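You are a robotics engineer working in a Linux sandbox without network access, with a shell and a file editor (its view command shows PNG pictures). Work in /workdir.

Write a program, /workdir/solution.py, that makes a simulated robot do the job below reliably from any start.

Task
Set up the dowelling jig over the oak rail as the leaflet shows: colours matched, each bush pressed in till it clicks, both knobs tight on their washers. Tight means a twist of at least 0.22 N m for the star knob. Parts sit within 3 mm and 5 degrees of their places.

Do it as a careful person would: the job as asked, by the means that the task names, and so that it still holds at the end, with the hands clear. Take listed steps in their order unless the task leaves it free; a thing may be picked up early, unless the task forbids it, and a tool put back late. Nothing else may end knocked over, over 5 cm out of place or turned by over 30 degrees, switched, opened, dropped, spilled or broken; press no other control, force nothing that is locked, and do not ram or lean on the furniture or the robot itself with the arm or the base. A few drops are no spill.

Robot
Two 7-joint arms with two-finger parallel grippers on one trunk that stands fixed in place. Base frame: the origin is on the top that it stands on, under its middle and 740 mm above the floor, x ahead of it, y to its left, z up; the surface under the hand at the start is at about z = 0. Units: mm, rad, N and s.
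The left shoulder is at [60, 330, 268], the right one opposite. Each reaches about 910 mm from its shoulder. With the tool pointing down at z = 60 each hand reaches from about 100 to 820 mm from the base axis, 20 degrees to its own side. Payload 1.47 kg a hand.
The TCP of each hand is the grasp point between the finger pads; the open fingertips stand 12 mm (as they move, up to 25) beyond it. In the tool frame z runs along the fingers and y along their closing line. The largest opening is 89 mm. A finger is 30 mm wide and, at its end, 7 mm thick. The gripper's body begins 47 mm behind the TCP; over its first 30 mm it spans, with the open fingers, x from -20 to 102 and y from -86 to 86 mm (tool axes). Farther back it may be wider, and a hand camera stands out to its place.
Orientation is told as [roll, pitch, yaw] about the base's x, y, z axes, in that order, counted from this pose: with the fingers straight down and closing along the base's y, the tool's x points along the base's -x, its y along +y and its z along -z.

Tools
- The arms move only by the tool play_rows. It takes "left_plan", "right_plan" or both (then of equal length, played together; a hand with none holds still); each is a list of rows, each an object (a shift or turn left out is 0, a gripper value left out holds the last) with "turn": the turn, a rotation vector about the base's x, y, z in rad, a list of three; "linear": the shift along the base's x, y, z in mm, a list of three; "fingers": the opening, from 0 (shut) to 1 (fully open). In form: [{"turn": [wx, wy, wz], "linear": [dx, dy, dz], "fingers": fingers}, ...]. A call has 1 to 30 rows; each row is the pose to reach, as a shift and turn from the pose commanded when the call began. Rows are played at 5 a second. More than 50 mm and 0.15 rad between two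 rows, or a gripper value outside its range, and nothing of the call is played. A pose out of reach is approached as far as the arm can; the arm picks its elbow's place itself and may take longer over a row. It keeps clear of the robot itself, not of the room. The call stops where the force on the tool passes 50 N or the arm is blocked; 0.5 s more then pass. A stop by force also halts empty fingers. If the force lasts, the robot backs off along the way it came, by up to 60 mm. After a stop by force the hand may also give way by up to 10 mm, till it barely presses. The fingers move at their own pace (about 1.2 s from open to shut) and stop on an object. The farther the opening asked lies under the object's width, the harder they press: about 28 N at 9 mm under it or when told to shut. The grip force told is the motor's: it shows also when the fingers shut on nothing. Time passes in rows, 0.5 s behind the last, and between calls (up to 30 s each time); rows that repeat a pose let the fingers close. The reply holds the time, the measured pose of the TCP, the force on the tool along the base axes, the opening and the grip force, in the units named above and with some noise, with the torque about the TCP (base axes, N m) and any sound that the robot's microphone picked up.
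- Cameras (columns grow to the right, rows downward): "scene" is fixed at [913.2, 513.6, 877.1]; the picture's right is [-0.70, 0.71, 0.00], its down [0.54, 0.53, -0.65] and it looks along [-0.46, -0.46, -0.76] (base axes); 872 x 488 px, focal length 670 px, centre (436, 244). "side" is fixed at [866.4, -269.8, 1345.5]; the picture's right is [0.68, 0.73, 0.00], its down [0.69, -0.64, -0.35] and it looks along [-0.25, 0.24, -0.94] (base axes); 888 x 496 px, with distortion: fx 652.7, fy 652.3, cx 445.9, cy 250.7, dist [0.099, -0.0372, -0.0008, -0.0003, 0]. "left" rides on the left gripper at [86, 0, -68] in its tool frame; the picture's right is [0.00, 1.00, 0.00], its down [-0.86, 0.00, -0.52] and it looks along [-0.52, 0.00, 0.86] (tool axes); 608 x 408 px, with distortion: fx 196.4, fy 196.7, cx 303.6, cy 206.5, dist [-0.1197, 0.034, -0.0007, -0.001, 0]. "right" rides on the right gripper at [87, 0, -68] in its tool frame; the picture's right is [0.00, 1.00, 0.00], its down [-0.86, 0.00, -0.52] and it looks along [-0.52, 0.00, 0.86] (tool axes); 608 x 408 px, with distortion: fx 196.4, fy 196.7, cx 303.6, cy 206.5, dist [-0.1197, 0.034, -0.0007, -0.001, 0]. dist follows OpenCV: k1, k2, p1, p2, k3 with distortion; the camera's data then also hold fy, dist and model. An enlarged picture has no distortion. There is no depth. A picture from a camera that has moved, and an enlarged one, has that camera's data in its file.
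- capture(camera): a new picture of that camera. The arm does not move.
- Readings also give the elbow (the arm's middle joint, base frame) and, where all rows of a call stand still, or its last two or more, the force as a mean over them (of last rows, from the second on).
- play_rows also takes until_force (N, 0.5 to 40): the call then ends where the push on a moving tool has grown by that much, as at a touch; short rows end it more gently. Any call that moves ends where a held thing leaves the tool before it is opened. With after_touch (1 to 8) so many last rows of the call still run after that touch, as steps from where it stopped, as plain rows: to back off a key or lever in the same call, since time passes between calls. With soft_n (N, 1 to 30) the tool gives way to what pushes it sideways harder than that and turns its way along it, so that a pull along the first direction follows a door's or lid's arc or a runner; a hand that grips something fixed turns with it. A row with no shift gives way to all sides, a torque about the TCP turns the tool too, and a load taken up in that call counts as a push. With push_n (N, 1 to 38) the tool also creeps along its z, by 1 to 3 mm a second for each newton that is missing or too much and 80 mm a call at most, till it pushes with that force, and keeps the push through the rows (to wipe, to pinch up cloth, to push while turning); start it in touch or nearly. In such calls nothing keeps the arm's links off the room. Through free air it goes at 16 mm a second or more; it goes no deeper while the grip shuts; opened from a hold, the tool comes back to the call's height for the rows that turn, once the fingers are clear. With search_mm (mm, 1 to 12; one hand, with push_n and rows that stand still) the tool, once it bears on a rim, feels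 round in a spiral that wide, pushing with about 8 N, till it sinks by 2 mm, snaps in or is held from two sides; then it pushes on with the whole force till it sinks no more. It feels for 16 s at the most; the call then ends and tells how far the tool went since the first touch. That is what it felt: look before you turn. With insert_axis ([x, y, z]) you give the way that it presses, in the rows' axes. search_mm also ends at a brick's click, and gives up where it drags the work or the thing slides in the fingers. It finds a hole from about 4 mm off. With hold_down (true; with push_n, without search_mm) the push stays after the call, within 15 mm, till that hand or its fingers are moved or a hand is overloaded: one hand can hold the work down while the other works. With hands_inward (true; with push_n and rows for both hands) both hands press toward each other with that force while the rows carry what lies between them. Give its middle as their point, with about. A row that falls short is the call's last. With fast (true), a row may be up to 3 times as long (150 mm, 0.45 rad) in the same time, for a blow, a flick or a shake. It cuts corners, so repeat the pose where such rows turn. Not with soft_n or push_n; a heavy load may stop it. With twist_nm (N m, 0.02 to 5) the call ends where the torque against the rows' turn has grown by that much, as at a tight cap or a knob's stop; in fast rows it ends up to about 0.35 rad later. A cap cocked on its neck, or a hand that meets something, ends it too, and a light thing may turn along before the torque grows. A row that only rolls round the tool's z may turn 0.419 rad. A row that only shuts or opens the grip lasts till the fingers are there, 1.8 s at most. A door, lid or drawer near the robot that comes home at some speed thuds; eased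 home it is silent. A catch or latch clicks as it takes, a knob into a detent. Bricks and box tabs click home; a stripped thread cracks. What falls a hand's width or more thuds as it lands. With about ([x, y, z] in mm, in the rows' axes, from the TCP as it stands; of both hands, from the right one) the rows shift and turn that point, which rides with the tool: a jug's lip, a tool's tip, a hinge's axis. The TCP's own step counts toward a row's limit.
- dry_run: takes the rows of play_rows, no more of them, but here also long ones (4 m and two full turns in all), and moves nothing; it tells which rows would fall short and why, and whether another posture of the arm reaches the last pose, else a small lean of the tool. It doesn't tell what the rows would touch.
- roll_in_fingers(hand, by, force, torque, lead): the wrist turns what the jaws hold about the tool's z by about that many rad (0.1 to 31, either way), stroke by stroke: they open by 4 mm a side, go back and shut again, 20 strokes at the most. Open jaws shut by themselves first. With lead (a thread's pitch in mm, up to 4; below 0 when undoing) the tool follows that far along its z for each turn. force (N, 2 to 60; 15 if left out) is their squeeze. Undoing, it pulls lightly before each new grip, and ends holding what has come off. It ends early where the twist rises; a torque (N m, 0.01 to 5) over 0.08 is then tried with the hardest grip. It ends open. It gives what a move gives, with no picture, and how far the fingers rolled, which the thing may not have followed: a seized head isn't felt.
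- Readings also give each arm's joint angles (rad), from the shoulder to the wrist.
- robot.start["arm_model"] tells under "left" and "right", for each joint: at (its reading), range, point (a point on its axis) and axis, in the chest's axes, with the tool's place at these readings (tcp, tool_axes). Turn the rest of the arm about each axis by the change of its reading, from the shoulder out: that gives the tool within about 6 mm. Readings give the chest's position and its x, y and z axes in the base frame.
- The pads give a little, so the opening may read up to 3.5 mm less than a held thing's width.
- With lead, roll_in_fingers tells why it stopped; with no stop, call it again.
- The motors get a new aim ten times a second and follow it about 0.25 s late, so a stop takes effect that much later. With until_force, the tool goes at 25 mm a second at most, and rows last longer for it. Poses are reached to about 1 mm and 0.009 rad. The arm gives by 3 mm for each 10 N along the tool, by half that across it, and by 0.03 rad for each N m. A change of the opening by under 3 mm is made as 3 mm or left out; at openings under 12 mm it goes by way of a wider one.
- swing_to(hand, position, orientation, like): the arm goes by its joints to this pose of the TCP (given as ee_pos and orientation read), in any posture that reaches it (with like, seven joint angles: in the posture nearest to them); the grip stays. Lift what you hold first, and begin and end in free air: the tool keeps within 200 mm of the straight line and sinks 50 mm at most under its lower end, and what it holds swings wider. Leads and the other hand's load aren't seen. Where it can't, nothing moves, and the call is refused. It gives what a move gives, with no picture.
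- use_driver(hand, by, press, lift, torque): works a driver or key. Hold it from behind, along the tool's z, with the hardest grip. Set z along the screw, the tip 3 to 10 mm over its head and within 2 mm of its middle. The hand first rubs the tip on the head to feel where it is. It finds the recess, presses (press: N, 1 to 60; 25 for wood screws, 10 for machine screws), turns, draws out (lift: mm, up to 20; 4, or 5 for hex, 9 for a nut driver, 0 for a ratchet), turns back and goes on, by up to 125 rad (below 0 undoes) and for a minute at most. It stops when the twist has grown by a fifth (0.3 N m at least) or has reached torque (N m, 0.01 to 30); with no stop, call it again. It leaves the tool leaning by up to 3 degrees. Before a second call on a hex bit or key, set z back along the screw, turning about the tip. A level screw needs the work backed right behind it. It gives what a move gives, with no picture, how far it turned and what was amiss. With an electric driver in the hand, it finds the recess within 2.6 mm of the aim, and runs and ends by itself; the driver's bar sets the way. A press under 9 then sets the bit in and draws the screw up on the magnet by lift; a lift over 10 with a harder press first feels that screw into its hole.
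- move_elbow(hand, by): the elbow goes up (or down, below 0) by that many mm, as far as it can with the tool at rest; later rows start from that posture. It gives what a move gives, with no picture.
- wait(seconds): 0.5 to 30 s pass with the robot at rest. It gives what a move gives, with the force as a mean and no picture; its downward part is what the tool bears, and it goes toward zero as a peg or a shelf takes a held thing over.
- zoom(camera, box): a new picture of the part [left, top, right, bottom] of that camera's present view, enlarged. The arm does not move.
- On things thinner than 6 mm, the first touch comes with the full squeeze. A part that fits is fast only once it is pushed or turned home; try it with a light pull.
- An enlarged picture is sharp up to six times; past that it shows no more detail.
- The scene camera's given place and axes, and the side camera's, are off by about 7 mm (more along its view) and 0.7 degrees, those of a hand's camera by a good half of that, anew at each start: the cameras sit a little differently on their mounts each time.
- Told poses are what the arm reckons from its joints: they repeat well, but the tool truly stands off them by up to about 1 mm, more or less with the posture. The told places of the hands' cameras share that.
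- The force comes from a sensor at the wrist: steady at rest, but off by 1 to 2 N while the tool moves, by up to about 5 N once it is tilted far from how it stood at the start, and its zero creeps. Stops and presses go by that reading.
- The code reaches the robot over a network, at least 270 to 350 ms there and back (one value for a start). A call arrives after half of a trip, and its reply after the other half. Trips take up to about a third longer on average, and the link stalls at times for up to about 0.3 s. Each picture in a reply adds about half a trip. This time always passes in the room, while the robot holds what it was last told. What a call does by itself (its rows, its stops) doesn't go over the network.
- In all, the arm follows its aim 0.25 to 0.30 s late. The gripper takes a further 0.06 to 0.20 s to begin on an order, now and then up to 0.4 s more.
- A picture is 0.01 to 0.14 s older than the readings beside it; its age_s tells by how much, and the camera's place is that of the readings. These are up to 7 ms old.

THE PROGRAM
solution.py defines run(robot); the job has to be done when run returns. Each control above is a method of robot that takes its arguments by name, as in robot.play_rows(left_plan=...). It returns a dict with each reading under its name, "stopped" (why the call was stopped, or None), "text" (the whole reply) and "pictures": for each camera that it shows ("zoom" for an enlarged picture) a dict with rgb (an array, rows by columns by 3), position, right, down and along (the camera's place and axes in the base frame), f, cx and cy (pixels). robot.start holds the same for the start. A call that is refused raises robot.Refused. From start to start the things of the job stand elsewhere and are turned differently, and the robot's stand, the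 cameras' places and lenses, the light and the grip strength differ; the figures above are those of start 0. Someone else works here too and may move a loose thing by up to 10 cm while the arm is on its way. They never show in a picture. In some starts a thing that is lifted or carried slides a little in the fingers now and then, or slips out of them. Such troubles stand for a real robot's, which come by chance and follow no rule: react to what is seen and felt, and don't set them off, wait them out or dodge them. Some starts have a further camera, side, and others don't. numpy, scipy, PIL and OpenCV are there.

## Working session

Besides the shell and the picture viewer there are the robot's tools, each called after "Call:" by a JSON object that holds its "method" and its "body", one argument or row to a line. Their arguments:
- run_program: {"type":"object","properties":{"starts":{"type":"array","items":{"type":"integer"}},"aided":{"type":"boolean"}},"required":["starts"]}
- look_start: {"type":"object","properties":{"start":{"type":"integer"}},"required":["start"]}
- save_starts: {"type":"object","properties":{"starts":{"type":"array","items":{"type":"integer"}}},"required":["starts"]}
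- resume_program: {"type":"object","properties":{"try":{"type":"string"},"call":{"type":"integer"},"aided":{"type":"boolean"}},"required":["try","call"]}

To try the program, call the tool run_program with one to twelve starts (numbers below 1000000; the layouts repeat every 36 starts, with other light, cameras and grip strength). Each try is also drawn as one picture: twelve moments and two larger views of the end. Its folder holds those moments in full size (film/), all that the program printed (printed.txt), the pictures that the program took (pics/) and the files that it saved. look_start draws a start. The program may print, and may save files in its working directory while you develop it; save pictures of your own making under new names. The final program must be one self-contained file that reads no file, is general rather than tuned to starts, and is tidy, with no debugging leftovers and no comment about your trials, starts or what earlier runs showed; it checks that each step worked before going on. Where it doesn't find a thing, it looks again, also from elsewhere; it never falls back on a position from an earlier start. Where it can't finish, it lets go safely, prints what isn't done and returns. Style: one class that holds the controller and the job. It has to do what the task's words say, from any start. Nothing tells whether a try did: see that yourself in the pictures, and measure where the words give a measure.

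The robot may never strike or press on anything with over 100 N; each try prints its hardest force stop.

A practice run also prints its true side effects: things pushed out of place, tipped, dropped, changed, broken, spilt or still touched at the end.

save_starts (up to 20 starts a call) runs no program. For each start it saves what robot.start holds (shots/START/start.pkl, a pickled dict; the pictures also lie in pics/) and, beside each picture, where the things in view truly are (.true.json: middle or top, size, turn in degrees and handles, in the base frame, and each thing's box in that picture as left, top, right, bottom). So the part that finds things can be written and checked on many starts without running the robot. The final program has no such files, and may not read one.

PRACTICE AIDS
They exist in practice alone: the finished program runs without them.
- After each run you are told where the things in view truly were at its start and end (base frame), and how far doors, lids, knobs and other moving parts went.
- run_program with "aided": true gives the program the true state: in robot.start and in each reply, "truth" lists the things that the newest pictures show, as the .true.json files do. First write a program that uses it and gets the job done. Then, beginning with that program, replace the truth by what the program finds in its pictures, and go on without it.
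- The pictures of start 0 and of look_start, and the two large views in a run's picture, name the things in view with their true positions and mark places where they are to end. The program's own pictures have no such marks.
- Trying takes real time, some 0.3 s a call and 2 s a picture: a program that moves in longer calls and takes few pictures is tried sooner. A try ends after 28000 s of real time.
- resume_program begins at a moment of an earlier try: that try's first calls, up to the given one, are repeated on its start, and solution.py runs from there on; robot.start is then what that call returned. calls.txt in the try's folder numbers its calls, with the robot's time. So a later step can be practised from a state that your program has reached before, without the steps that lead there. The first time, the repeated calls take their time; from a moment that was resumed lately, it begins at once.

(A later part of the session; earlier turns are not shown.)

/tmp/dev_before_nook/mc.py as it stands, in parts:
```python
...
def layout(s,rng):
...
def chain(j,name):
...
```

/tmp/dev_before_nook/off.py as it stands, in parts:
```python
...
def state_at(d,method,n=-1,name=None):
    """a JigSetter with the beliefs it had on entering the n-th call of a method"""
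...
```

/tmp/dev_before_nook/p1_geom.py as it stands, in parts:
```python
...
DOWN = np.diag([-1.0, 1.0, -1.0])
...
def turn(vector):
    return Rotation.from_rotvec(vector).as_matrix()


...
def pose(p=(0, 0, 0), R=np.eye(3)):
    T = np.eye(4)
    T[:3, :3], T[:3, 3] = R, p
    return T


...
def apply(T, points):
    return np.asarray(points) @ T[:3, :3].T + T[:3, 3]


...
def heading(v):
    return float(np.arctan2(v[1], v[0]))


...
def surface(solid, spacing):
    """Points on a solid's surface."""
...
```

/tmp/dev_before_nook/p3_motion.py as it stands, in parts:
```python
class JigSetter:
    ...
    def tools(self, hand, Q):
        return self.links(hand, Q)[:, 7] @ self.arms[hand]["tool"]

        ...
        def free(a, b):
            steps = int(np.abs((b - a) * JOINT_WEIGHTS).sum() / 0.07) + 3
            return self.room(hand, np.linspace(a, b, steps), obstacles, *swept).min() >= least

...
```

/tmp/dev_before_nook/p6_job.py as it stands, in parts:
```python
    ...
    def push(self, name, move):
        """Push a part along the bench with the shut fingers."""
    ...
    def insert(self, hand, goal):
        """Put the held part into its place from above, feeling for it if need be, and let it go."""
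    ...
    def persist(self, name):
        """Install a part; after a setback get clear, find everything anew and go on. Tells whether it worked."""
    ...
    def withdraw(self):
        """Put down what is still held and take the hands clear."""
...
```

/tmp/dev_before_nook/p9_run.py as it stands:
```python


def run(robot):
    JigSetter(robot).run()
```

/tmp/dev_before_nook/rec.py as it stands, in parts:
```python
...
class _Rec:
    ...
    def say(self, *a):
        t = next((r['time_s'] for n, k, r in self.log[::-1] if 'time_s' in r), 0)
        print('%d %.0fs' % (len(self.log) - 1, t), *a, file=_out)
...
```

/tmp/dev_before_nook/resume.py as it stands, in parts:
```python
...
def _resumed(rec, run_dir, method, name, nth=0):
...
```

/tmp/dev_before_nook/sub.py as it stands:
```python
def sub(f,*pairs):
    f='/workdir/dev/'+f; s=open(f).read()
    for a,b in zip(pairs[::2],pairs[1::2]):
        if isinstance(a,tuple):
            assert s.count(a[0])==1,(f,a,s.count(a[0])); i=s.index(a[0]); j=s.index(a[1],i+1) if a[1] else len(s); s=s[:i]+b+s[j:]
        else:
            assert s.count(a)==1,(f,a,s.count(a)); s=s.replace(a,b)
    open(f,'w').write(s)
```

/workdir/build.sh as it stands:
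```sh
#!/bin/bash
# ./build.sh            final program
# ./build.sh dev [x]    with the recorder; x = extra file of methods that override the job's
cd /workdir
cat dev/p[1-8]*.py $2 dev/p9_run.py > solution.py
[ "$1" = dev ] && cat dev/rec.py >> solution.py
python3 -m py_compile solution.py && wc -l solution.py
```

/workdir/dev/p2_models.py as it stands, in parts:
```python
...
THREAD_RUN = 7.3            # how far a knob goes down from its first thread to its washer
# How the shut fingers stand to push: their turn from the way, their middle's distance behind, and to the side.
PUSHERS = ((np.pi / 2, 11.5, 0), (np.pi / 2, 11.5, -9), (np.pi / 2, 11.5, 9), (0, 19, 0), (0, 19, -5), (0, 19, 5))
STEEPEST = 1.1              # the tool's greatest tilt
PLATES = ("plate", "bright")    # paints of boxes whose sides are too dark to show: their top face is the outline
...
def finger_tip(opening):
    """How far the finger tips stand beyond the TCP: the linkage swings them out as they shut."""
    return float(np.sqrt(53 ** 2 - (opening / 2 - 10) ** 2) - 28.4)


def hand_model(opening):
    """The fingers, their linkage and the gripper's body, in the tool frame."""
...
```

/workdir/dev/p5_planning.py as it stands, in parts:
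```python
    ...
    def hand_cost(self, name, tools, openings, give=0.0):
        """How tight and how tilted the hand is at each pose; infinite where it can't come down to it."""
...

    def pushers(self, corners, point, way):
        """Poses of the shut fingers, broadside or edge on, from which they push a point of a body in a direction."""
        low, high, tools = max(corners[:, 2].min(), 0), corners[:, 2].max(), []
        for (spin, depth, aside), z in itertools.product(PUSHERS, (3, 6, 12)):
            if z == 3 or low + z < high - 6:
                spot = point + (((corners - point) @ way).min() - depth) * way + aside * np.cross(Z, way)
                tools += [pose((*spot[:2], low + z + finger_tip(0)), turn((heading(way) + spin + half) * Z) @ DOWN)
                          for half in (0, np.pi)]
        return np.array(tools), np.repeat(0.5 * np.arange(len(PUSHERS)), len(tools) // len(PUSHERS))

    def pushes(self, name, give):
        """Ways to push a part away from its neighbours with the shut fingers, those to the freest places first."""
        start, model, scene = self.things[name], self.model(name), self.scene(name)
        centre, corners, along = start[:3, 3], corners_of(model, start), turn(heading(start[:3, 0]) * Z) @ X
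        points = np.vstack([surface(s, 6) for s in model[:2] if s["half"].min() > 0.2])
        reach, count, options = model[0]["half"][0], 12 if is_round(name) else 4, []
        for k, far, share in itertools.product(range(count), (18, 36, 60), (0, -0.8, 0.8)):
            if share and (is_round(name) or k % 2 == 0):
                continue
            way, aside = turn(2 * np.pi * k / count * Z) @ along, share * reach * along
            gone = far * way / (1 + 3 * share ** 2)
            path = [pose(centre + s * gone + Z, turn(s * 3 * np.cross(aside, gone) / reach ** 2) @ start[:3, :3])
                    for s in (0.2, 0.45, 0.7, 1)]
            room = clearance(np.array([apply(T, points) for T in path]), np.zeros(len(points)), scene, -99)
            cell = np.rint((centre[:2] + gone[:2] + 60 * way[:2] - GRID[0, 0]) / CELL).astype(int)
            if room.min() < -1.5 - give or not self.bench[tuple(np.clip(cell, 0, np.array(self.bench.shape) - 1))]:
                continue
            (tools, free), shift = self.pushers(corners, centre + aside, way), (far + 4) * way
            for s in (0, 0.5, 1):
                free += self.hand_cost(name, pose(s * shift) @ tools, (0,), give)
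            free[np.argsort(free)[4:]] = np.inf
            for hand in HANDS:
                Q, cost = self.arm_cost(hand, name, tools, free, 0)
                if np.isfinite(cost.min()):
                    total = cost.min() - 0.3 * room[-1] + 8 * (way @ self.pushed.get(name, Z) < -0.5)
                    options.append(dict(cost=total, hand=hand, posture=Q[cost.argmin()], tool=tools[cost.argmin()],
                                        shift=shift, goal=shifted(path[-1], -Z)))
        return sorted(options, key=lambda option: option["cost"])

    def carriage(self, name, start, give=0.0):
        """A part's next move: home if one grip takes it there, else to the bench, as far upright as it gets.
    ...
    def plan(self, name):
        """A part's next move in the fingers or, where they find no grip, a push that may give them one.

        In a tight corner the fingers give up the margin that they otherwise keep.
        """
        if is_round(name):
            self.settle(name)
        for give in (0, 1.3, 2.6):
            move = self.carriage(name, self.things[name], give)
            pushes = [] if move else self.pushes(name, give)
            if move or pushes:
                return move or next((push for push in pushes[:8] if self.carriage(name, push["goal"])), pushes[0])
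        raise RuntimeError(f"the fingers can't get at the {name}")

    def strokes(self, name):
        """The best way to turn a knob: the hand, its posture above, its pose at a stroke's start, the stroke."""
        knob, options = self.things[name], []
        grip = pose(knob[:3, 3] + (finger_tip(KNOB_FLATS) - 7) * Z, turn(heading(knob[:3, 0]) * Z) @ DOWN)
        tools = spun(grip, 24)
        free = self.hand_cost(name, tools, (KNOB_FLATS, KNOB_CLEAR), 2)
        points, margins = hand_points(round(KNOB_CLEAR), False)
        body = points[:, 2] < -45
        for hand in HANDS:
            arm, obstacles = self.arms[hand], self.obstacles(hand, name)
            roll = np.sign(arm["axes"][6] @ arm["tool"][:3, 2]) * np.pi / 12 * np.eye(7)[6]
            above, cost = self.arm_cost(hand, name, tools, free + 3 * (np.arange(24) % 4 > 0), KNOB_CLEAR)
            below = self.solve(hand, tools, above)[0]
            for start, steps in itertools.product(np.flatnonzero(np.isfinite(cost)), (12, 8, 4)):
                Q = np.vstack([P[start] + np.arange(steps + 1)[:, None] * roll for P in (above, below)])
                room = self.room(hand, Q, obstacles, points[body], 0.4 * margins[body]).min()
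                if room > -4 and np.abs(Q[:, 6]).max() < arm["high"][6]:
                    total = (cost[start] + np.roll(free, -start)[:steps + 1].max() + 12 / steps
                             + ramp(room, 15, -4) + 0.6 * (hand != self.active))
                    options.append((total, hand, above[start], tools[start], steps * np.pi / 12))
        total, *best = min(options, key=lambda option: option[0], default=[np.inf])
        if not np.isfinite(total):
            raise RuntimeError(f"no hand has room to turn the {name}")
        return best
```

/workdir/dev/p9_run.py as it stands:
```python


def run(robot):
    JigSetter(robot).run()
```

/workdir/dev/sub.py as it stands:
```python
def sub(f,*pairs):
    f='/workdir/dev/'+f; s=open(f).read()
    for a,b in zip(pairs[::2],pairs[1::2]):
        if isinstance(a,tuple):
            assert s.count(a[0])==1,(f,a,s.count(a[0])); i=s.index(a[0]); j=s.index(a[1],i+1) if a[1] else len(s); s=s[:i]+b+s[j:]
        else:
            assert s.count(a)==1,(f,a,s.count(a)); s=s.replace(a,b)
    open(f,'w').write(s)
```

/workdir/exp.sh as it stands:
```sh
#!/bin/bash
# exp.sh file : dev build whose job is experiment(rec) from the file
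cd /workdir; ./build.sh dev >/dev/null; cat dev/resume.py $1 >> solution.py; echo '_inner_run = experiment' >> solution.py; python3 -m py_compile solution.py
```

```bash
cd /workdir; cat dev/resume.py; cat dev/rec.py; ls dev; cat > /tmp/t43.py <<'E'
exec(open('/workdir/dev/off.py').read())
for n in range(1,7):
    j=state_at('runs/028_start27','plan',-n); t=time.time(); m=j.plan('yellow')
    print(j.things['yellow'][:3,3], m['hand'], m.get('shift'), m.get('final'), m['cost'], m['goal'][:3,3], m['tool'][:3,3] if 'tool' in m else (m['part']@m['grip'])[:3], '%.0fs'%(time.time()-t))
    if n==2: break
E
python3 /tmp/t43.py
```

```text
# ---- development resume: continue from a snapshot of an earlier try
def _resumed(rec, run_dir, method, name, nth=0):
    log = _pickle.load(open(run_dir + '/log.pkl', 'rb'))
    snap = [s for s in _pickle.load(open(run_dir + '/snaps.pkl', 'rb')) if s['method'] == method and (name is None or any(isinstance(a, str) and a == name for a in s['args']))][nth]
    now, first = rec.start, dict(log[0][2])
    first['pictures'] = {c: dict(p, rgb=cv2.imread(log[0][2].get('dir', run_dir) + '/pics/000_%s.png' % c)[:, :, ::-1]) for c, p in first['pictures'].items()}
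    rec.start = first; rec.log[0] = ('start', {}, dict(rec._strip(first), dir=log[0][2].get('dir', run_dir)))
    job = JigSetter(rec)
    job.state.update({k: v for k, v in now.items() if k != 'pictures'})
    for k in ('things', 'held', 'mount', 'done', 'active', 'bare', 'bench'): setattr(job, k, snap[k])
    job.calibrated, job.surveys = set(HANDS), 1
    return job, snap
def _show(j, hand, *a):
    s = j.state; j.robot.say(*a, np.array(s[hand + '_ee_pos']), 'F', np.array(s[hand + '_force']), 'M', np.array(s[hand + '_wrist_torque']), 'o', s[hand + '_opening'])


# ---- development recorder ----
import pickle as _pickle, time as _time, traceback as _tb
np.set_printoptions(precision=2, suppress=True, linewidth=200)
_out = open('out.txt', 'w', buffering=1)
_N = {'grey jig bed':'bed','oak rail':'rail','guide bar':'bar','thick washer':'washer','red drill bush':'red','yellow drill bush':'yellow','blue drill bush':'blue','star knob':'knob','dowelling jig leaflet':'leaflet','bush board':'board','guide bar board':'tray'}
_C = {'bed':33,'board':11,'tray':8.5,'leaflet':133,'knob':-8.1,'red':-5.5,'yellow':-5.5,'blue':-5.5}
class _Rec:
    def __init__(self, robot):
        self._r = robot; self.Refused = robot.Refused; self.start = robot.start; self.log = [('start', {}, self._strip(robot.start))]; self.snaps = []; self.truth = []
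    @staticmethod
    def _strip(r):
        r = dict(r); r['pictures'] = {k: {a: b for a, b in p.items() if a != 'rgb'} for k, p in r.get('pictures', {}).items()}
        return r
    def __getattr__(self, name):
        def call(**k):
            try:
                r = getattr(self._r, name)(**k)
            except self.Refused as e:
                self.log.append((name, k, {'refused': str(e)})); self.say('refused'); raise
            self.log.append((name, k, self._strip(r)))
            if r.get('pictures') and r.get('truth'): self.truth = r['truth']
            extra = [l for l in r['text'].splitlines() if not l.startswith(('left_', 'right_', 'chest', 'time_s', 'truth')) and 'joints allow' not in l and 'went since' not in l]
            h = k.get('hand') or ('left' if 'left_plan' in k else 'right')
            if name != 'zoom' and 'twist_nm' not in k and (r.get('stopped') or name == 'roll_in_fingers' or r.get('heard') or 'search_mm' in k) and not ('until_force' in k and 'asked' in str(r.get('stopped')) and not r.get('heard')):
                self.say('   .', name, np.array(r[h + '_ee_pos']), 'F', np.array(r[h + '_force']), 'Tz', r[h + '_wrist_torque'][2], 'o', r[h + '_opening'], ' / '.join(extra)[:130])
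            if len(self.log) % 25 == 0: self.save()
            return r
        return call
    def say(self, *a):
        t = next((r['time_s'] for n, k, r in self.log[::-1] if 'time_s' in r), 0)
        print('%d %.0fs' % (len(self.log) - 1, t), *a, file=_out)
    def save(self):
        _pickle.dump(self.log, open('log.pkl', 'wb')); _pickle.dump(self.snaps, open('snaps.pkl', 'wb'))
def _err(rec, name, T):
    c = apply(T, _C.get(kind(name), 0) * Z)
    t = min((t for t in rec.truth if _N.get(t['name']) == kind(name)), key=lambda t: np.linalg.norm(np.array(t['centre']) - c), default=None)
    s = '%s t%.0f' % (T[:3, 3].round(1), np.degrees(angle(T[:3, 2], Z)))
    return s if t is None else s + ' err%s t%.0f' % ((c - t['centre']).round(1), t.get('tilt') or 0)
_last = {}
def _wrap(method):
    inner = getattr(JigSetter, method)
    def outer(self, *a, **k):
        rec, t0, i0 = self.robot, _time.process_time(), len(self.robot.log)
        rec.snaps.append(dict(method=method, i=i0, args=a, things=dict(self.things), held=dict(self.held), done=list(self.done), mount=dict(self.mount), active=self.active, bare=self.bare, bench=self.bench))
        snap = rec.snaps[-1]; _last['best'] = 0
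        try: r = inner(self, *a, **k)
        except Exception as e:
            if getattr(e, 'told', 0) == 0: rec.say('!!', method, e if isinstance(e, RuntimeError) else 'BUG ' + ' | '.join(_tb.format_exc().splitlines()[-5:])); e.told = 1
            raise
        if method == 'survey': rec.say('survey', ' '.join('%s(%.0f,%.0f,%.0f t%.0f)' % (n, *T[:3, 3], np.degrees(angle(T[:3, 2], Z))) for n, T in self.things.items()))
        elif method == 'plan' and 'shift' in r: rec.say('PLAN PUSH', a[0], r['hand'], r['tool'][:3, 3], r['shift'])
        elif method == 'plan': rec.say('PLAN', a[0], r['hand'], 'home' if r['final'] else (r['goal'][:3, 3].round(), round(np.degrees(angle(r['goal'][:3, 2], Z)))), 'c%.1f' % r['cost'], inverse(r['grip'])[:3, 3].round(1), r['gap'], 'tilts %.0f %.0f' % tuple(np.degrees(np.arcsin((r[n] @ r['grip'])[2, 0])) for n in ('part', 'goal')), 'cpu %.1f' % (_time.process_time() - t0))
        elif method == 'glance': T, T0 = _last['T'], snap['things'][a[1]]; rec.say(' glance', a[1], 's%.2f' % _last['score'], 'd', (T[:3, 3] - T0[:3, 3]).round(1), (turn_vector(T[:3, :3] @ T0[:3, :3].T) * 1e3).round(), '' if r else 'FAILED')
        elif method == 'measure_held': G, G0 = self.held[a[0]][1], snap['held'][a[0]][1]; rec.say(' held s%.2f' % _last['best'], G[:3, 3].round(1), 'd', (G[:3, 3] - G0[:3, 3]).round(1), (turn_vector(G[:3, :3] @ G0[:3, :3].T) * 1e3).round(), 'o', self.opening(a[0]), 'Fz', self.force(a[0])[2])
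        elif method == 'examine': rec.say(' examine', a[0], 's%.2f' % _last['best'], _err(rec, a[0], self.things[a[0]]), 'rel', a[0] == 'bed' or (inverse(self.things['bed'] @ home(a[0])) @ self.things[a[0]])[:3, 3].round(1))
        elif method == 'lower': rec.say(' lower %.1f' % r, 'F', self.force(a[0]))
        elif method == 'wind':
            if r or len(rec.log) - i0 > 3: rec.say(' wind', r, self.tool(a[0])[:3, 3], 'calls', len(rec.log) - i0, [(x[2][a[0] + '_wrist_torque'][2]) for x in rec.log[i0 + 1:-1]], rec.log[-2][2][a[0] + '_force'])
        elif method == 'route':
            if len(r) > 1: rec.say(' route', len(r))
        elif method != 'travel': rec.say(method, *[x for x in a if isinstance(x, str)], '' if r is None else r if np.isscalar(r) else '..')
        return r
    setattr(JigSetter, method, outer)
for _m in ('survey plan glance measure_held examine lower route travel insert press pick install tighten lay_aside put_down wind back_off').split():
    if hasattr(JigSetter, _m): _wrap(_m)
_fit = fit
def fit(*a, **k):
    r = _fit(*a, **k); _last.update(score=r[1], T=r[0], best=max(r[1], _last.get('best', 0))); return r
_inner_run = run
def run(robot):
    rec = _Rec(robot)
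    import builtins
    globals()['print'] = lambda *a, **k: builtins.print(*a, **k) if k else (builtins.print(*a), rec.say('PRINT', *a))
    try:
        _inner_run(rec)
    except Exception:
        rec.say(_tb.format_exc()); print('CRASH', _tb.format_exc().splitlines()[-1])
    finally:
        rec.save(); rec.say('END cpu %.0f' % _time.process_time())
cal005.pkl
calls.py
carve.py
drop.py
exp1.py
fingerfit.py
mc.py
meas1.py
meas2.py
meas3.py
off.py
ov1.py
p1_geom.py
p2_models.py
p3_motion.py
p4_seeing.py
p5_planning.py
p6_job.py
p9_run.py
rec.py
resume.py
sub.py
t_kin.py
util.py
x1.py
x2.py
x3.py
x4.py
x5.py
x6.py
x_survey.py
[ 617.28 -425.84   22.33] right None False 2.4830290603974317 [ 528.   -604.     15.85] [[   0.95    0.14   -0.29  623.83]
 [   0.21   -0.96    0.21 -430.67]
 [  -0.24   -0.26   -0.93   43.77]] 12s
[ 617.16 -425.8    22.34] right None False 2.0378215466175797 [ 460.   -576.     15.92] [[   0.95    0.14   -0.27  626.27]
 [   0.2    -0.96    0.21 -430.09]
 [  -0.23   -0.26   -0.94   43.15]] 12s
```

```bash
cd /workdir; cat > dev/x7.py <<'E'
def experiment(rec):
    job, snap = _resumed(rec, '/workdir/runs/028_start27', 'plan', 'yellow', -6)
    rec.say('snap at', snap['i'], list(job.things), job.done)
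    job.persist('yellow')
    job.withdraw()
E
./exp.sh dev/x7.py; sed -n 195,201p runs/028_start27/calls.txt | cut -c1-150
```

```text
195 371.7 s zoom
196 372.2 s zoom
197 372.7 s zoom
198 373.3 s zoom
199 387.2 s play_rows
200 389.0 s play_rows
201 392.9 s swing_to
```

Call:
{"method": "resume_program", "body": {
  "try": "runs/028_start27",
  "call": 198,
  "aided": true
}}

```text
start 27: the program ran to its end; ended at 488 s after 56 calls; force stops 0; side effects: none; picture: runs/029_start27/film.png
truly, at the start (base frame, mm): grey jig bed middle [355.0, -201.0, 33.0], turned 52.0 degrees; oak rail middle [201.0, -18.0, 21.0], turned -37.0 degrees; guide bar middle [222.0, 60.0, 23.0], turned -37.0 degrees; thick washer middle [546.0, -338.0, 20.0], turned -45.0 degrees; thick washer middle [610.0, -402.0, 20.0], turned -45.0 degrees; red drill bush middle [668.0, -426.0, 12.0], turned 125.0 degrees; yellow drill bush middle [608.0, -488.0, 12.0], turned -176.0 degrees; blue drill bush middle [443.0, -373.0, 12.0], turned 49.0 degrees; star knob middle [584.0, -260.0, 24.0], turned 89.0 degrees; star knob middle [683.0, -352.0, 24.0], turned -134.0 degrees; dowelling jig leaflet middle [513.0, 49.0, 133.0], turned -42.0 degrees; guide bar board middle [201.0, 32.0, 9.0], turned -37.0 degrees; bush board middle [580.0, -368.0, 11.0], turned -45.0 degrees
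truly, at the end (base frame, mm): grey jig bed middle [355.0, -201.0, 33.0], turned 52.0 degrees; oak rail middle [355.0, -200.0, 24.0], turned 52.0 degrees; guide bar middle [356.0, -201.0, 42.0], turned 52.0 degrees; thick washer middle [546.0, -338.0, 20.0], turned -45.0 degrees; thick washer middle [610.0, -400.0, 20.0], turned -44.0 degrees; red drill bush middle [324.0, -240.0, 49.0], turned 149.0 degrees; yellow drill bush middle [356.0, -201.0, 49.0], turned 29.0 degrees; blue drill bush middle [443.0, -373.0, 12.0], turned 49.0 degrees; star knob middle [584.0, -260.0, 24.0], turned 89.0 degrees; star knob middle [683.0, -352.0, 24.0], turned -134.0 degrees
```

```bash
cd /workdir; cut -c1-200 runs/029_start27/out.txt; export OMP_NUM_THREADS=1 OPENBLAS_NUM_THREADS=1; (timeout 570 python3 dev/drop.py 200 330 > /tmp/d0.txt 2>&1 &  timeout 570 python3 dev/drop.py 400 530 > /tmp/d1.txt 2>&1; wait); cat /tmp/d0.txt /tmp/d1.txt | wc -l; grep -h -E 'FAIL|LOOP|PUSH|Error' /tmp/d0.txt /tmp/d1.txt
```

```text
0 0s snap at 199 ['bed', 'leaflet', 'board', 'tray', 'knob 1', 'washer 1', 'knob 2', 'washer 2', 'blue', 'yellow'] ['rail', 'bar', 'red']
0 0s PLAN yellow right (array([ 416., -520.,   16.]), 88) c3.4 [10.   0.  22.9] 13 tilts -31 -32 cpu 7.3
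3 385s  glance yellow s0.67 d [-1.9 -0.1 -2.1] [-2. 13. -4.] 
5 391s  lower 0.4 F [0.5 0.5 1. ]
8 395s  held s0.75 [13.4 -0.2 25.3] d [ 1.1 -0.1  0.3] [ 0. 76.  0.] o 24.8 Fz -0.5
8 395s pick yellow True
10 399s  held s0.61 [11.1 -0.4 29.6] d [-2.3 -0.2  4.3] [ -3. 183. -22.] o 24.8 Fz -0.7
12 405s  lower 3.0 F [ 0.2  0.4 -0.3]
14 410s put_down right 
18 416s  examine yellow s0.83 [ 421.6 -520.1   11.7] t64 err[-0.3  0.1 -1.8] t63 rel [-209.1 -251.   -42.1]
18 416s PLAN yellow right home c4.0 [-3.   0.  22.9] 13 tilts 49 -15 cpu 1.3
21 422s  glance yellow s0.82 d [0.3 0.1 0.2] [2. 1. 0.] 
23 428s  lower 0.2 F [ 0.8  0.5 -0.5]
26 432s  held s0.90 [-3.9  0.  24.8] d [-0.6  0.1  1.4] [ -0. -14.   0.] o 24.0 Fz -0.7
26 432s pick yellow True
26 432s  route 2
29 438s  glance bed s0.89 d [-0.  0. -1.] [0. 1. 0.] 
30 438s  held s0.83 [-3.1 -0.  25.4] d [ 0.8 -0.   0.6] [ 0.  1. -1.] o 24.0 Fz -1.0
32 442s  held s0.76 [-3.4 -0.2 25. ] d [-0.3 -0.2 -0.4] [ 1.  2. -2.] o 24.0 Fz -0.5
34 445s  lower 9.6 F [-0.2  0.2 -0.3]
35 448s    . play_rows [ 362.5 -200.5   76.5] F [-0.4  0.2  0.7] Tz 0.0 o 24.0 stopped in row 2 (right hand): it sank and bears again, or is held from two sides; the commanded pose is now the measured
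37 453s insert right 
41 459s  examine yellow s0.85 [ 354.8 -200.5   53.4] t0 err[-0.2  0.5 -2.1] t0 rel [-0.5  0.2 -0.6]
44 462s  glance yellow s0.79 d [-0.1  0.1  0.1] [ 3. -3.  5.] 
47 470s  lower 8.5 F [-0.4 -0.1  0.5]
48 471s    . play_rows [ 355.5 -200.7   84.5] F [-4.7 -2.6 14.6] Tz 0.01 o 0.0 heard: snap
50 476s press yellow True
54 481s  examine yellow s0.86 [ 355.4 -200.3   52. ] t0 err[-0.6  0.7 -2.5] t0 rel [-0.  -0.1 -2. ]
54 481s install yellow 
55 485s back_off 
56 488s back_off 
56 488s END cpu 13
157
207 L 4 yellow bed [-192.   31.   13.] t90 PUSH>L90>L0(4)>Lh 35s
216 L 2 knob 2 bed [146.  13.  18.] t90 FAIL 32s
227 L 16 washer 1 board [  73. -121.    3.] t0 FAIL 3s
262 L 26 knob 1 bed [-158.    5.   19.] t68 PUSH>L0(4)>Lh 52s
418 L 21 blue board [ 55. -31.  21.] t90 PUSH>Rh(5) 14s
425 L 10 red board [62. 58. 23.] t90 PUSH>Rh(5) 21s
437 L 22 yellow board [107. -42.  14.] t62 PUSH>Rh(5) 20s
467 L 8 washer 1 board [-108.   18.    3.] t0 FAIL 5s
469 L 1 washer 1 bed [116.  22.  15.] t0 FAIL 15s
```

```bash
cd /workdir; export OMP_NUM_THREADS=1 OPENBLAS_NUM_THREADS=1; ls shots | tr '\n' ' '; (python3 dev/mc.py 3 0 1 2 3 4 6 7 8 9 10 11 12 13 14 15 > /tmp/m0.txt 2>&1 &  python3 dev/mc.py 3 16 17 18 19 20 21 22 23 24 25 26 27 28 29 30 > /tmp/m1.txt 2>&1; wait); cat /tmp/m0.txt /tmp/m1.txt
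```

```text
0 1 10 11 12 13 14 15 16 17 18 19 2 20 21 22 23 24 25 26 27 28 29 3 30 4 6 7 8 9 
Still running in the background as job /tmp/bash_jobs.1000/9e4542ede687 (pid 8426).
```

```bash
cd /workdir; cat /tmp/m0.txt /tmp/m1.txt; ./build.sh; awk 'length>120' solution.py | head; python3 -m pyflakes solution.py 2>&1 | head
```

```text
0 34s rail:Lh(4) bar:Rh(4) ['tray']
1 63s red:R90(5)>R0(4)>Rh blue:R90(4)>R0(4)>Rh 
2 42s rail:Lh(5) bar:Lh(5) ['tray']
3 31s knob 1:Rh>stroke120 
4 39s rail:Lh(4) bar:Lh(4) knob 1:R0(7)>Rh ['tray']
6 38s blue:Rh(5) 
7 74s rail:Rh(6) bar:Rh(4) red:PUSH>R98>R0(4)>Rh ['tray']
8 65s yellow:R0(4)>Rh blue:R68>R0(4)>Rh knob 2:R90(5)>Rh(4) 
9 42s rail:Rh(4) yellow:R90(5)>R0(6)>Rh knob 2:Rh>stroke120 
10 48s rail:Lh(4) yellow:R90(6)>R0(4)>Rh 
11 38s knob 2:R90(5)>Rh(5) 
12 37s rail:Rh(4) knob 2:Rh>stroke60 ['tray']
13 48s blue:R90(5)>R0(4)>Rh 
14 45s rail:Rh(4) red:L90(6)>L0(5)>Lh yellow:Rh(6) blue:Rh(5) 
15 35s rail:Lh(4) knob 2:Lh>stroke120 
16 54s rail:Lh(4) yellow:R90(6)>R0(4)>Rh ['tray']
17 43s bar:PUSH>Rh(6) knob 2:R90(5)>Rh(4) 
18 51s rail:Lh(4) bar:Lh(4) yellow:L90>L0(5)>Lh knob 2:Lh>stroke60 
19 35s rail:Lh(5) knob 2:R90(4)>Rh(5) ['tray']
20 31s rail:Rh(4) ['tray']
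21 73s rail:Lh(4) yellow:L90>L0(4)>Lh blue:L90(4)>L0(4)>Lh knob 2:Lh>stroke120 
22 51s yellow:R90(5)>R0(5)>Rh blue:R0(5)>Rh knob 2:Rh>stroke120 
23 42s rail:Rh(4) yellow:Rh(4) blue:R0(4)>Rh 
24 51s red:R90(5)>R0(4)>Rh yellow:R0(5)>Rh knob 2:Rh>stroke120 
25 35s rail:Lh(4) ['tray']
26 39s yellow:R0(6)>Rh 
27 34s  
28 36s bar:Rh(4) 
29 36s rail:Lh(4) bar:Rh(4) ['tray']
30 47s rail:Lh(4) red:FAIL blue:Rh(6) knob 2:Rh>stroke120 ['tray']
1886 solution.py
python3.13: No module named pyflakes
```

```bash
cd /workdir; cat > /tmp/t44.py <<'E'
exec(open('/workdir/dev/mc.py').read().split("if __name__")[0])
j=layout(30,np.random.default_rng(3))
for n in('rail','bar'): j.things.pop(n); j.done.append(n)
T0=j.things['red']; print(T0, j.arms['right']['points'][0], j.arms['left']['points'][0], {n:T[:3,3].round() for n,T in j.things.items()})
k=state_at('runs/028_start30','plan',0,'red'); print(k.things['red'])
c=apply(T0,-5.5*Z)
for a in range(int(sys.argv[1]),360,60):
    R=turn(np.radians(a)*Z)@T0[:3,:3]; j.things['red']=pose(c+5.5*R[:,2],R); j.active=None; t=time.time()
    print(a,R[:,2],chain(j,'red'),'%.0fs'%(time.time()-t),flush=True)
E
export OMP_NUM_THREADS=1 OPENBLAS_NUM_THREADS=1; (python3 /tmp/t44.py 0 > /tmp/m0.txt 2>&1 &  python3 /tmp/t44.py 30 > /tmp/m1.txt 2>&1; wait); cat /tmp/m0.txt; tail -6 /tmp/m1.txt
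```

```text
[[   0.22    0.6     0.77  154.25]
 [   0.47    0.63   -0.62 -271.4 ]
 [  -0.86    0.5    -0.14   13.23]
 [   0.      0.      0.      1.  ]] [  59.87 -329.82  268.  ] [ 60.13 330.18 268.  ] {'bed': array([194.,  38.,   0.]), 'washer 1': array([ 247., -175.,   20.]), 'washer 2': array([ 247., -265.,   20.]), 'red': array([ 154., -271.,   13.]), 'yellow': array([ 247., -325.,   18.]), 'blue': array([ 172., -324.,   18.]), 'knob 1': array([ 308., -175.,   32.]), 'knob 2': array([ 312., -234.,   32.]), 'leaflet': array([497., 116.,   0.]), 'board': array([ 250., -220.,    0.])}
[[  -0.13   -0.06   -0.99  141.94]
 [  -0.04   -1.      0.06 -267.43]
 [  -0.99    0.04    0.12   13.43]
 [   0.      0.      0.      1.  ]]
0 [ 0.77 -0.62 -0.14] ['FAIL'] 12s
60 [ 0.92  0.36 -0.14] ['L98(4)', 'L0(5)', 'Lh'] 17s
120 [ 0.15  0.98 -0.14] ['FAIL'] 12s
180 [-0.77  0.62 -0.14] ['FAIL'] 12s
240 [-0.92 -0.36 -0.14] ['L98(5)', 'L0(5)', 'Lh'] 18s
300 [-0.15 -0.98 -0.14] ['FAIL'] 12s
30 [ 0.98 -0.15 -0.14] ['L98(5)', 'L0(4)', 'Lh'] 23s
90 [ 0.62  0.77 -0.14] ['FAIL'] 14s
150 [-0.36  0.92 -0.14] ['FAIL'] 12s
210 [-0.98  0.15 -0.14] ['L98(5)', 'L0(5)', 'Lh'] 20s
270 [-0.62 -0.77 -0.14] ['L98(5)', 'L0(5)', 'Lh'] 17s
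330 [ 0.36 -0.92 -0.14] ['FAIL'] 11s
```

```bash
cd /workdir; cp -r dev /tmp/dev_before_lean; cat > /tmp/e2.py <<'E'
import sys; sys.path.insert(0,'/workdir/dev')
from sub import sub
sub('p2_models.py',('# How the shut fingers stand','STEEPEST = 1.1'),'')
sub('p5_planning.py',('    def pushers(self','    def pushes('),'',
'self.pushers(corners, centre + aside, way)','pushers(corners, centre + aside, way)',
'''            for s in (0, 0.5, 1):
                free += self.hand_cost(name, pose(s * shift) @ tools, (0,), give)
            free[np.argsort(free)[4:]] = np.inf
''','''            for s in (0, 0.5, 1):
                left = np.isfinite(free)
                free[left] += self.hand_cost(name, pose(s * shift) @ tools[left], (0,), give)
            free[np.argsort(free)[12:]] = np.inf
''')
open('/workdir/dev/p2_models.py','a').write('''

def pushers(corners, point, way):
    """Poses from which the shut fingers push a body along a way through a point, and their costs."""
    low, high, found = max(corners[:, 2].min(), 0), corners[:, 2].max(), []
    heights = [low + z for z in (3, 6, 12) if z == 3 or low + z < high - 6]
    behind = point + (((corners - point) @ way).min() - 4) * way
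    pads = np.vstack([surface(s, 4) for s in hand_model(0) if s["paint"]]) - finger_tip(0) * Z
    for lean, spin, aside, z in itertools.product((0, -0.4, 0.4, -0.8, 0.8), range(4), (0, -7, 7), heights):
        R = turn((heading(way) + spin * np.pi / 2) * Z) @ turn(lean * Y) @ DOWN
        at = pads @ R.T
        depth = at[:, 2].min()
        front = (at[at[:, 2] - depth < high - z] @ way).max()
        tip = np.r_[(behind - front * way + aside * np.cross(Z, way))[:2], z - depth]
        found.append((pose(tip - finger_tip(0) * R[:, 2], R), 0.1 * abs(aside) + (spin % 2 == 0)))
    return [np.array(column) for column in zip(*found)]
''')
E
python3 /tmp/e2.py; export OMP_NUM_THREADS=1 OPENBLAS_NUM_THREADS=1; (python3 /tmp/t44.py 0 > /tmp/m0.txt 2>&1 &  python3 /tmp/t44.py 30 > /tmp/m1.txt 2>&1; wait); tail -6 /tmp/m0.txt; tail -6 /tmp/m1.txt
```

```text
0 [ 0.77 -0.62 -0.14] ['PUSH', 'FAIL'] 32s
60 [ 0.92  0.36 -0.14] ['L98(4)', 'L0(5)', 'Lh'] 17s
120 [ 0.15  0.98 -0.14] ['PUSH', 'PUSH', 'FAIL'] 45s
180 [-0.77  0.62 -0.14] ['PUSH', 'FAIL'] 22s
240 [-0.92 -0.36 -0.14] ['L98(5)', 'L0(5)', 'Lh'] 16s
300 [-0.15 -0.98 -0.14] ['PUSH', 'FAIL'] 27s
30 [ 0.98 -0.15 -0.14] ['L98(5)', 'L0(4)', 'Lh'] 23s
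90 [ 0.62  0.77 -0.14] ['PUSH', 'PUSH', 'FAIL'] 53s
150 [-0.36  0.92 -0.14] ['PUSH', 'FAIL'] 26s
210 [-0.98  0.15 -0.14] ['PUSH', 'FAIL'] 21s
270 [-0.62 -0.77 -0.14] ['L98(5)', 'L0(5)', 'Lh'] 16s
330 [ 0.36 -0.92 -0.14] ['PUSH', 'FAIL'] 28s
```

```bash
cd /workdir; cat > /tmp/e3.py <<'E'
import sys; sys.path.insert(0,'/workdir/dev')
from sub import sub
sub('p5_planning.py',('        for give in (0, 1.3, 2.6):','    def strokes('),
'''        unsure = []
        for give in (0, 1.3, 2.6):
            move = self.carriage(name, self.things[name], give)
            pushes = [] if move else self.pushes(name, give)
            move = move or next((push for push in pushes[:8] if self.carriage(name, push["goal"], give)), None)
            if move:
                return move
            unsure += pushes[:1]
        if not unsure:
            raise RuntimeError(f"the fingers can't get at the {name}")
        return unsure[0]

''')
E
python3 /tmp/e3.py; cat > /tmp/t45.py <<'E'
exec(open('/workdir/dev/mc.py').read().split("if __name__")[0])
j=layout(30,np.random.default_rng(3))
for n in('rail','bar'): j.things.pop(n); j.done.append(n)
T0=j.things['red']; c=apply(T0,-5.5*Z)
for a in map(int,sys.argv[1:]):
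    R=turn(np.radians(a)*Z)@T0[:3,:3]; j.things['red']=pose(c+5.5*R[:,2],R); j.active=None; t=time.time()
    for g in(0,2.6): print(a,g,[(p['shift'][:2].round().tolist(),round(p['cost'],1)) for p in j.pushes('red',g)])
    print(a,R[:,2],chain(j,'red'),'%.0fs'%(time.time()-t),flush=True)
E
export OMP_NUM_THREADS=1 OPENBLAS_NUM_THREADS=1; (python3 /tmp/t45.py 0 120 180 210 > /tmp/m0.txt 2>&1 &  python3 /tmp/t45.py 90 150 300 330 > /tmp/m1.txt 2>&1; wait); cat /tmp/m0.txt /tmp/m1.txt | sed 's/np.float64//g' | cut -c1-330
```

```text
0 0 []
0 2.6 [([3.0, -40.0], (6.4)), ([3.0, -40.0], (7.3))]
0 [ 0.77 -0.62 -0.14] ['PUSH', 'FAIL'] 33s
120 0 []
120 2.6 [([13.0, -18.0], (4.0)), ([2.0, -22.0], (4.3)), ([13.0, -18.0], (4.8)), ([3.0, -40.0], (6.3))]
120 [ 0.15  0.98 -0.14] ['PUSH', 'PUSH', 'FAIL'] 70s
180 0 [([3.0, -40.0], (4.5)), ([3.0, -40.0], (5.2))]
180 2.6 [([13.0, -18.0], (3.3)), ([2.0, -22.0], (4.1)), ([3.0, -40.0], (4.7)), ([13.0, -18.0], (4.9))]
180 [-0.77  0.62 -0.14] ['PUSH', 'FAIL'] 61s
210 0 [([3.0, -40.0], (4.2)), ([3.0, -40.0], (4.8))]
210 2.6 [([13.0, -18.0], (3.0)), ([2.0, -22.0], (4.2)), ([3.0, -40.0], (4.5))]
210 [-0.98  0.15 -0.14] ['L98(5)', 'L0(5)', 'Lh'] 28s
90 0 []
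90 2.6 [([2.0, -22.0], (5.2)), ([3.0, -40.0], (5.5))]
90 [ 0.62  0.77 -0.14] ['PUSH', 'PUSH', 'FAIL'] 56s
150 0 []
150 2.6 [([-5.0, 64.0], (2.9)), ([13.0, -18.0], (3.3)), ([-3.0, 40.0], (3.6)), ([-2.0, 22.0], (3.8)), ([13.0, -18.0], (5.0)), ([3.0, -40.0], (5.7)), ([3.0, -40.0], (6.4))]
150 [-0.36  0.92 -0.14] ['PUSH', 'R98(5)', 'R0(5)', 'Rh'] 49s
300 0 []
300 2.6 [([3.0, -40.0], (5.6)), ([3.0, -40.0], (6.1))]
300 [-0.15 -0.98 -0.14] ['PUSH', 'FAIL'] 42s
330 0 []
330 2.6 [([3.0, -40.0], (6.5))]
330 [ 0.36 -0.92 -0.14] ['PUSH', 'FAIL'] 28s
```

```bash
cd /workdir; export OMP_NUM_THREADS=1 OPENBLAS_NUM_THREADS=1; (timeout 560 python3 dev/drop.py x 3 143 29 51 148 207 216 227 262 > /tmp/d0.txt 2>&1 &  (timeout 300 python3 dev/drop.py x 418 425 437 467 469; python3 dev/mc.py 3 7 17) > /tmp/d1.txt 2>&1; wait); cat /tmp/d0.txt /tmp/d1.txt; grep -l "PLAN PUSH" runs/*/out.txt
```

```text
3 L 27 red board [ 62. 114.  14.] t90 PUSH>R0(4)>Rh 25s
143 L 0 blue bed [-132.  -28.   25.] t90 PUSH>Lh(4) 45s
29 L 0 red board [-68.  72.  23.] t62 PUSH>Lh 31s
51 L 14 knob 2 board [-107.   -2.   20.] t68 PUSH>Lh 38s
148 L 4 washer 2 board [128. -46.   3.] t0 PUSH>Rh 5s
207 L 4 yellow bed [-192.   31.   13.] t90 PUSH>R90>R0(5)>Rh 31s
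216 L 2 knob 2 bed [146.  13.  18.] t90 PUSH>R90>Rh(4) 46s
227 L 16 washer 1 board [  73. -121.    3.] t0 PUSH>Rh(4) 2s
262 L 26 knob 1 bed [-158.    5.   19.] t68 PUSH>L68(6)>L0(5)>Lh 103s
418 L 21 blue board [ 55. -31.  21.] t90 PUSH>Rh(5) 15s
425 L 10 red board [62. 58. 23.] t90 PUSH>R90>R0(4)>Rh 48s
437 L 22 yellow board [107. -42.  14.] t62 PUSH>Rh(5) 21s
467 L 8 washer 1 board [-108.   18.    3.] t0 PUSH>PUSH>Rh 13s
469 L 1 washer 1 bed [116.  22.  15.] t0 PUSH>FAIL 41s
7 65s rail:Rh(6) bar:Rh(4) red:PUSH>R98>R0(4)>Rh ['tray']
17 43s bar:PUSH>Rh(6) knob 2:R90(5)>Rh(4) 
runs/021_start53/out.txt
runs/022_start89/out.txt
```

```bash
cd /workdir; ./build.sh; awk 'length>120' solution.py | head; grep -n -i -E "pickle|open\(|truth|debug|start [0-9]" solution.py | head; cp solution.py /workdir/final_v1.py
```

```text
1896 solution.py
```

Call:
{"method": "run_program", "body": {
  "starts": [31,32,33,34,35]
}}

```text
start 31: the program ran to its end; ended at 1724 s after 796 calls; force stops 0; side effects: none; picture: runs/030_start31/film.png
truly, at the start (base frame, mm): grey jig bed middle [218.0, 60.0, 33.0], turned -175.0 degrees; oak rail middle [274.0, 287.0, 21.0], turned -79.0 degrees; guide bar middle [342.0, 331.0, 23.0], turned -79.0 degrees; thick washer middle [297.0, -225.0, 20.0], turned -90.0 degrees; thick washer middle [297.0, -315.0, 20.0], turned -90.0 degrees; red drill bush middle [220.0, -410.0, 12.0], turned -56.0 degrees; yellow drill bush middle [201.0, -308.0, 12.0], turned -4.0 degrees; blue drill bush middle [240.0, -210.0, 23.0], turned -90.0 degrees; star knob middle [383.0, -207.0, 24.0], turned -43.0 degrees; star knob middle [385.0, -323.0, 24.0], turned 179.0 degrees; dowelling jig leaflet middle [557.0, -61.0,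 133.0], turned -92.0 degrees; bush board middle [300.0, -270.0, 11.0], turned -90.0 degrees
truly, at the end (base frame, mm): grey jig bed middle [218.0, 61.0, 33.0], turned -175.0 degrees; oak rail middle [218.0, 61.0, 24.0], turned 5.0 degrees; guide bar middle [218.0, 61.0, 42.0], turned -175.0 degrees; thick washer middle [101.0, 50.0, 51.0], turned -51.0 degrees; thick washer middle [335.0, 72.0, 51.0], turned -77.0 degrees; red drill bush middle [268.0, 65.0, 48.0], turned -109.0 degrees; yellow drill bush middle [218.0, 61.0, 48.0], turned 4.0 degrees; blue drill bush middle [168.0, 57.0, 49.0], turned 26.0 degrees; star knob middle [336.0, 71.0, 68.0], turned -174.0 degrees; star knob middle [101.0, 50.0, 68.0], turned 35.0 degrees; orange work shirt middle [73.0, 680.0, 11.0], its own corners (two of the hem, then the upper outer ends) [[230.0, 726.0, 9.0], [230.0, 634.0, 10.0], [128.0, 580.0, 10.0], [128.0, 781.0, 10.0]], the middle of its top edge [256.0, 680.0, 2.0], 29% lying open; guide bar board middle [308.0, 324.0, 9.0], turned -79.0 degrees
Setback: the rail has left the fingers.
Setback: the red has left the fingers.
Setback: the right arm stopped short: stopped (right hand): the held thing left the tool; the commanded pose is now the measured one.
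The jig is set up.

start 32: the program ran to its end; ended at 1351 s after 585 calls; force stops 0; side effects: none; picture: runs/030_start32/film.png
truly, at the start (base frame, mm): grey jig bed middle [264.0, 175.0, 33.0], turned 10.0 degrees; oak rail middle [271.0, 398.0, 21.0], turned -99.0 degrees; guide bar middle [350.0, 415.0, 23.0], turned -99.0 degrees; thick washer middle [297.0, -125.0, 20.0], turned -90.0 degrees; thick washer middle [297.0, -215.0, 20.0], turned -90.0 degrees; red drill bush middle [221.0, -272.0, 12.0], turned 6.0 degrees; yellow drill bush middle [276.0, -274.0, 12.0], turned 148.0 degrees; blue drill bush middle [191.0, -102.0, 12.0], turned 66.0 degrees; star knob middle [388.0, -111.0, 24.0], turned -72.0 degrees; star knob middle [360.0, -238.0, 24.0], turned -109.0 degrees; bush board middle [300.0, -170.0, 11.0], turned -90.0 degrees; dowelling jig leaflet middle [572.0, 83.0, 133.0], turned -89.0 degrees; guide bar board middle [316.0, 421.0, 9.0], turned -99.0 degrees
truly, at the end (base frame, mm): grey jig bed middle [264.0, 174.0, 33.0], turned 10.0 degrees; oak rail middle [265.0, 174.0, 24.0], turned -170.0 degrees; guide bar middle [264.0, 174.0, 42.0], turned 10.0 degrees; thick washer middle [149.0, 153.0, 51.0], turned -149.0 degrees; thick washer middle [380.0, 195.0, 51.0], turned -54.0 degrees; red drill bush middle [215.0, 165.0, 48.0], turned 61.0 degrees; yellow drill bush middle [264.0, 174.0, 48.0], turned -88.0 degrees; blue drill bush middle [313.0, 183.0, 49.0], turned 78.0 degrees; star knob middle [380.0, 195.0, 68.0], turned -49.0 degrees; star knob middle [148.0, 153.0, 68.0], turned -35.0 degrees; guide bar board middle [316.0, 421.0, 9.0], turned -99.0 degrees; orange work shirt middle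 [73.0, 780.0, 11.0], its own corners (two of the hem, then the upper outer ends) [[231.0, 825.0, 9.0], [231.0, 733.0, 10.0], [128.0, 680.0, 10.0], [128.0, 881.0, 10.0]], the middle of its top edge [256.0, 780.0, 2.0], 29% lying open
Setback: the left arm stopped short: stopped (left hand): the held thing left the tool; the commanded pose is now the measured one.
The jig is set up.

start 33: the program ran to its end; ended at 1474 s after 654 calls; force stops 0; side effects: none; picture: runs/030_start33/film.png
truly, at the start (base frame, mm): grey jig bed middle [245.0, -123.0, 33.0], turned -127.0 degrees; oak rail middle [112.0, 51.0, 21.0], turned -51.0 degrees; guide bar middle [151.0, 122.0, 23.0], turned -51.0 degrees; thick washer middle [475.0, -267.0, 20.0], turned -45.0 degrees; thick washer middle [539.0, -331.0, 20.0], turned -45.0 degrees; red drill bush middle [388.0, -320.0, 12.0], turned 139.0 degrees; yellow drill bush middle [497.0, -433.0, 12.0], turned -40.0 degrees; blue drill bush middle [537.0, -232.0, 21.0], turned -76.0 degrees; star knob middle [509.0, -156.0, 15.0], turned -150.0 degrees; star knob middle [615.0, -301.0, 24.0], turned 154.0 degrees; bush board middle [509.0, -297.0, 11.0], turned -45.0 degrees; dowelling jig leaflet middle [489.0, 73.0, 133.0], turned -50.0 degrees
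truly, at the end (base frame, mm): grey jig bed middle [244.0, -123.0, 33.0], turned -127.0 degrees; oak rail middle [244.0, -123.0, 24.0], turned 53.0 degrees; guide bar middle [244.0, -123.0, 42.0], turned -127.0 degrees; thick washer middle [172.0, -217.0, 51.0], turned -164.0 degrees; thick washer middle [316.0, -29.0, 51.0], turned 7.0 degrees; red drill bush middle [274.0, -83.0, 48.0], turned -61.0 degrees; yellow drill bush middle [244.0, -123.0, 48.0], turned 166.0 degrees; blue drill bush middle [214.0, -163.0, 49.0], turned -149.0 degrees; star knob middle [316.0, -30.0, 68.0], turned 138.0 degrees; star knob middle [173.0, -217.0, 68.0], turned -82.0 degrees
Setback: the fingers didn't close on the yellow as planned.
The jig is set up.

start 34: the program ran to its end; ended at 1263 s after 578 calls; force stops 0; side effects: none; picture: runs/030_start34/film.png
truly, at the start (base frame, mm): grey jig bed middle [356.0, -251.0, 33.0], turned 73.0 degrees; oak rail middle [189.0, -17.0, 21.0], turned -35.0 degrees; guide bar middle [237.0, 81.0, 20.0], turned 149.0 degrees; thick washer middle [546.0, -338.0, 20.0], turned -45.0 degrees; thick washer middle [610.0, -402.0, 20.0], turned -45.0 degrees; red drill bush middle [443.0, -379.0, 12.0], turned 57.0 degrees; yellow drill bush middle [494.0, -433.0, 12.0], turned -151.0 degrees; blue drill bush middle [694.0, -402.0, 12.0], turned 55.0 degrees; star knob middle [579.0, -247.0, 24.0], turned -161.0 degrees; star knob middle [653.0, -358.0, 24.0], turned -45.0 degrees; dowelling jig leaflet middle [651.0, -73.0, 133.0], turned -40.0 degrees; bush board middle [580.0, -368.0, 11.0], turned -45.0 degrees; guide bar board middle [188.0, 33.0, 9.0], turned -35.0 degrees
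truly, at the end (base frame, mm): grey jig bed middle [355.0, -251.0, 33.0], turned 73.0 degrees; oak rail middle [356.0, -251.0, 24.0], turned -107.0 degrees; guide bar middle [356.0, -251.0, 42.0], turned 73.0 degrees; thick washer middle [390.0, -138.0, 51.0], turned -21.0 degrees; thick washer middle [321.0, -364.0, 51.0], turned -40.0 degrees; red drill bush middle [341.0, -299.0, 48.0], turned 53.0 degrees; yellow drill bush middle [356.0, -251.0, 48.0], turned -55.0 degrees; blue drill bush middle [371.0, -203.0, 49.0], turned 96.0 degrees; star knob middle [390.0, -138.0, 68.0], turned -137.0 degrees; star knob middle [321.0, -364.0, 68.0], turned 167.0 degrees
Setback: the bar doesn't go into its place.
The jig is set up.

start 35: the program ran to its end; ended at 1307 s after 602 calls; force stops 0; side effects: none; picture: runs/030_start35/film.png
truly, at the start (base frame, mm): grey jig bed middle [426.0, -264.0, 33.0], turned -109.0 degrees; oak rail middle [212.0, -152.0, 19.0], turned 17.0 degrees; guide bar middle [236.0, 26.0, 23.0], turned -49.0 degrees; thick washer middle [581.0, -373.0, 20.0], turned -45.0 degrees; thick washer middle [645.0, -437.0, 20.0], turned -45.0 degrees; red drill bush middle [524.0, -453.0, 12.0], turned 54.0 degrees; yellow drill bush middle [748.0, -471.0, 12.0], turned -56.0 degrees; blue drill bush middle [530.0, -403.0, 23.0], turned -45.0 degrees; star knob middle [624.0, -330.0, 24.0], turned -45.0 degrees; star knob middle [601.0, -543.0, 15.0], turned -146.0 degrees; dowelling jig leaflet middle [609.0, -52.0, 133.0], turned -45.0 degrees; bush board middle [615.0, -403.0, 11.0], turned -45.0 degrees; guide bar board middle [209.0, 3.0, 9.0], turned -49.0 degrees
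truly, at the end (base frame, mm): grey jig bed middle [424.0, -264.0, 33.0], turned -108.0 degrees; oak rail middle [424.0, -264.0, 24.0], turned 72.0 degrees; guide bar middle [424.0, -264.0, 42.0], turned -108.0 degrees; thick washer middle [387.0, -375.0, 51.0], turned -39.0 degrees; thick washer middle [461.0, -152.0, 51.0], turned -6.0 degrees; red drill bush middle [440.0, -216.0, 48.0], turned 94.0 degrees; yellow drill bush middle [424.0, -264.0, 48.0], turned 169.0 degrees; blue drill bush middle [408.0, -311.0, 49.0], turned -25.0 degrees; star knob middle [462.0, -152.0, 68.0], turned -171.0 degrees; star knob middle [387.0, -376.0, 68.0], turned -125.0 degrees
Setback: the fingers didn't close on the yellow as planned.
The jig is set up.
```

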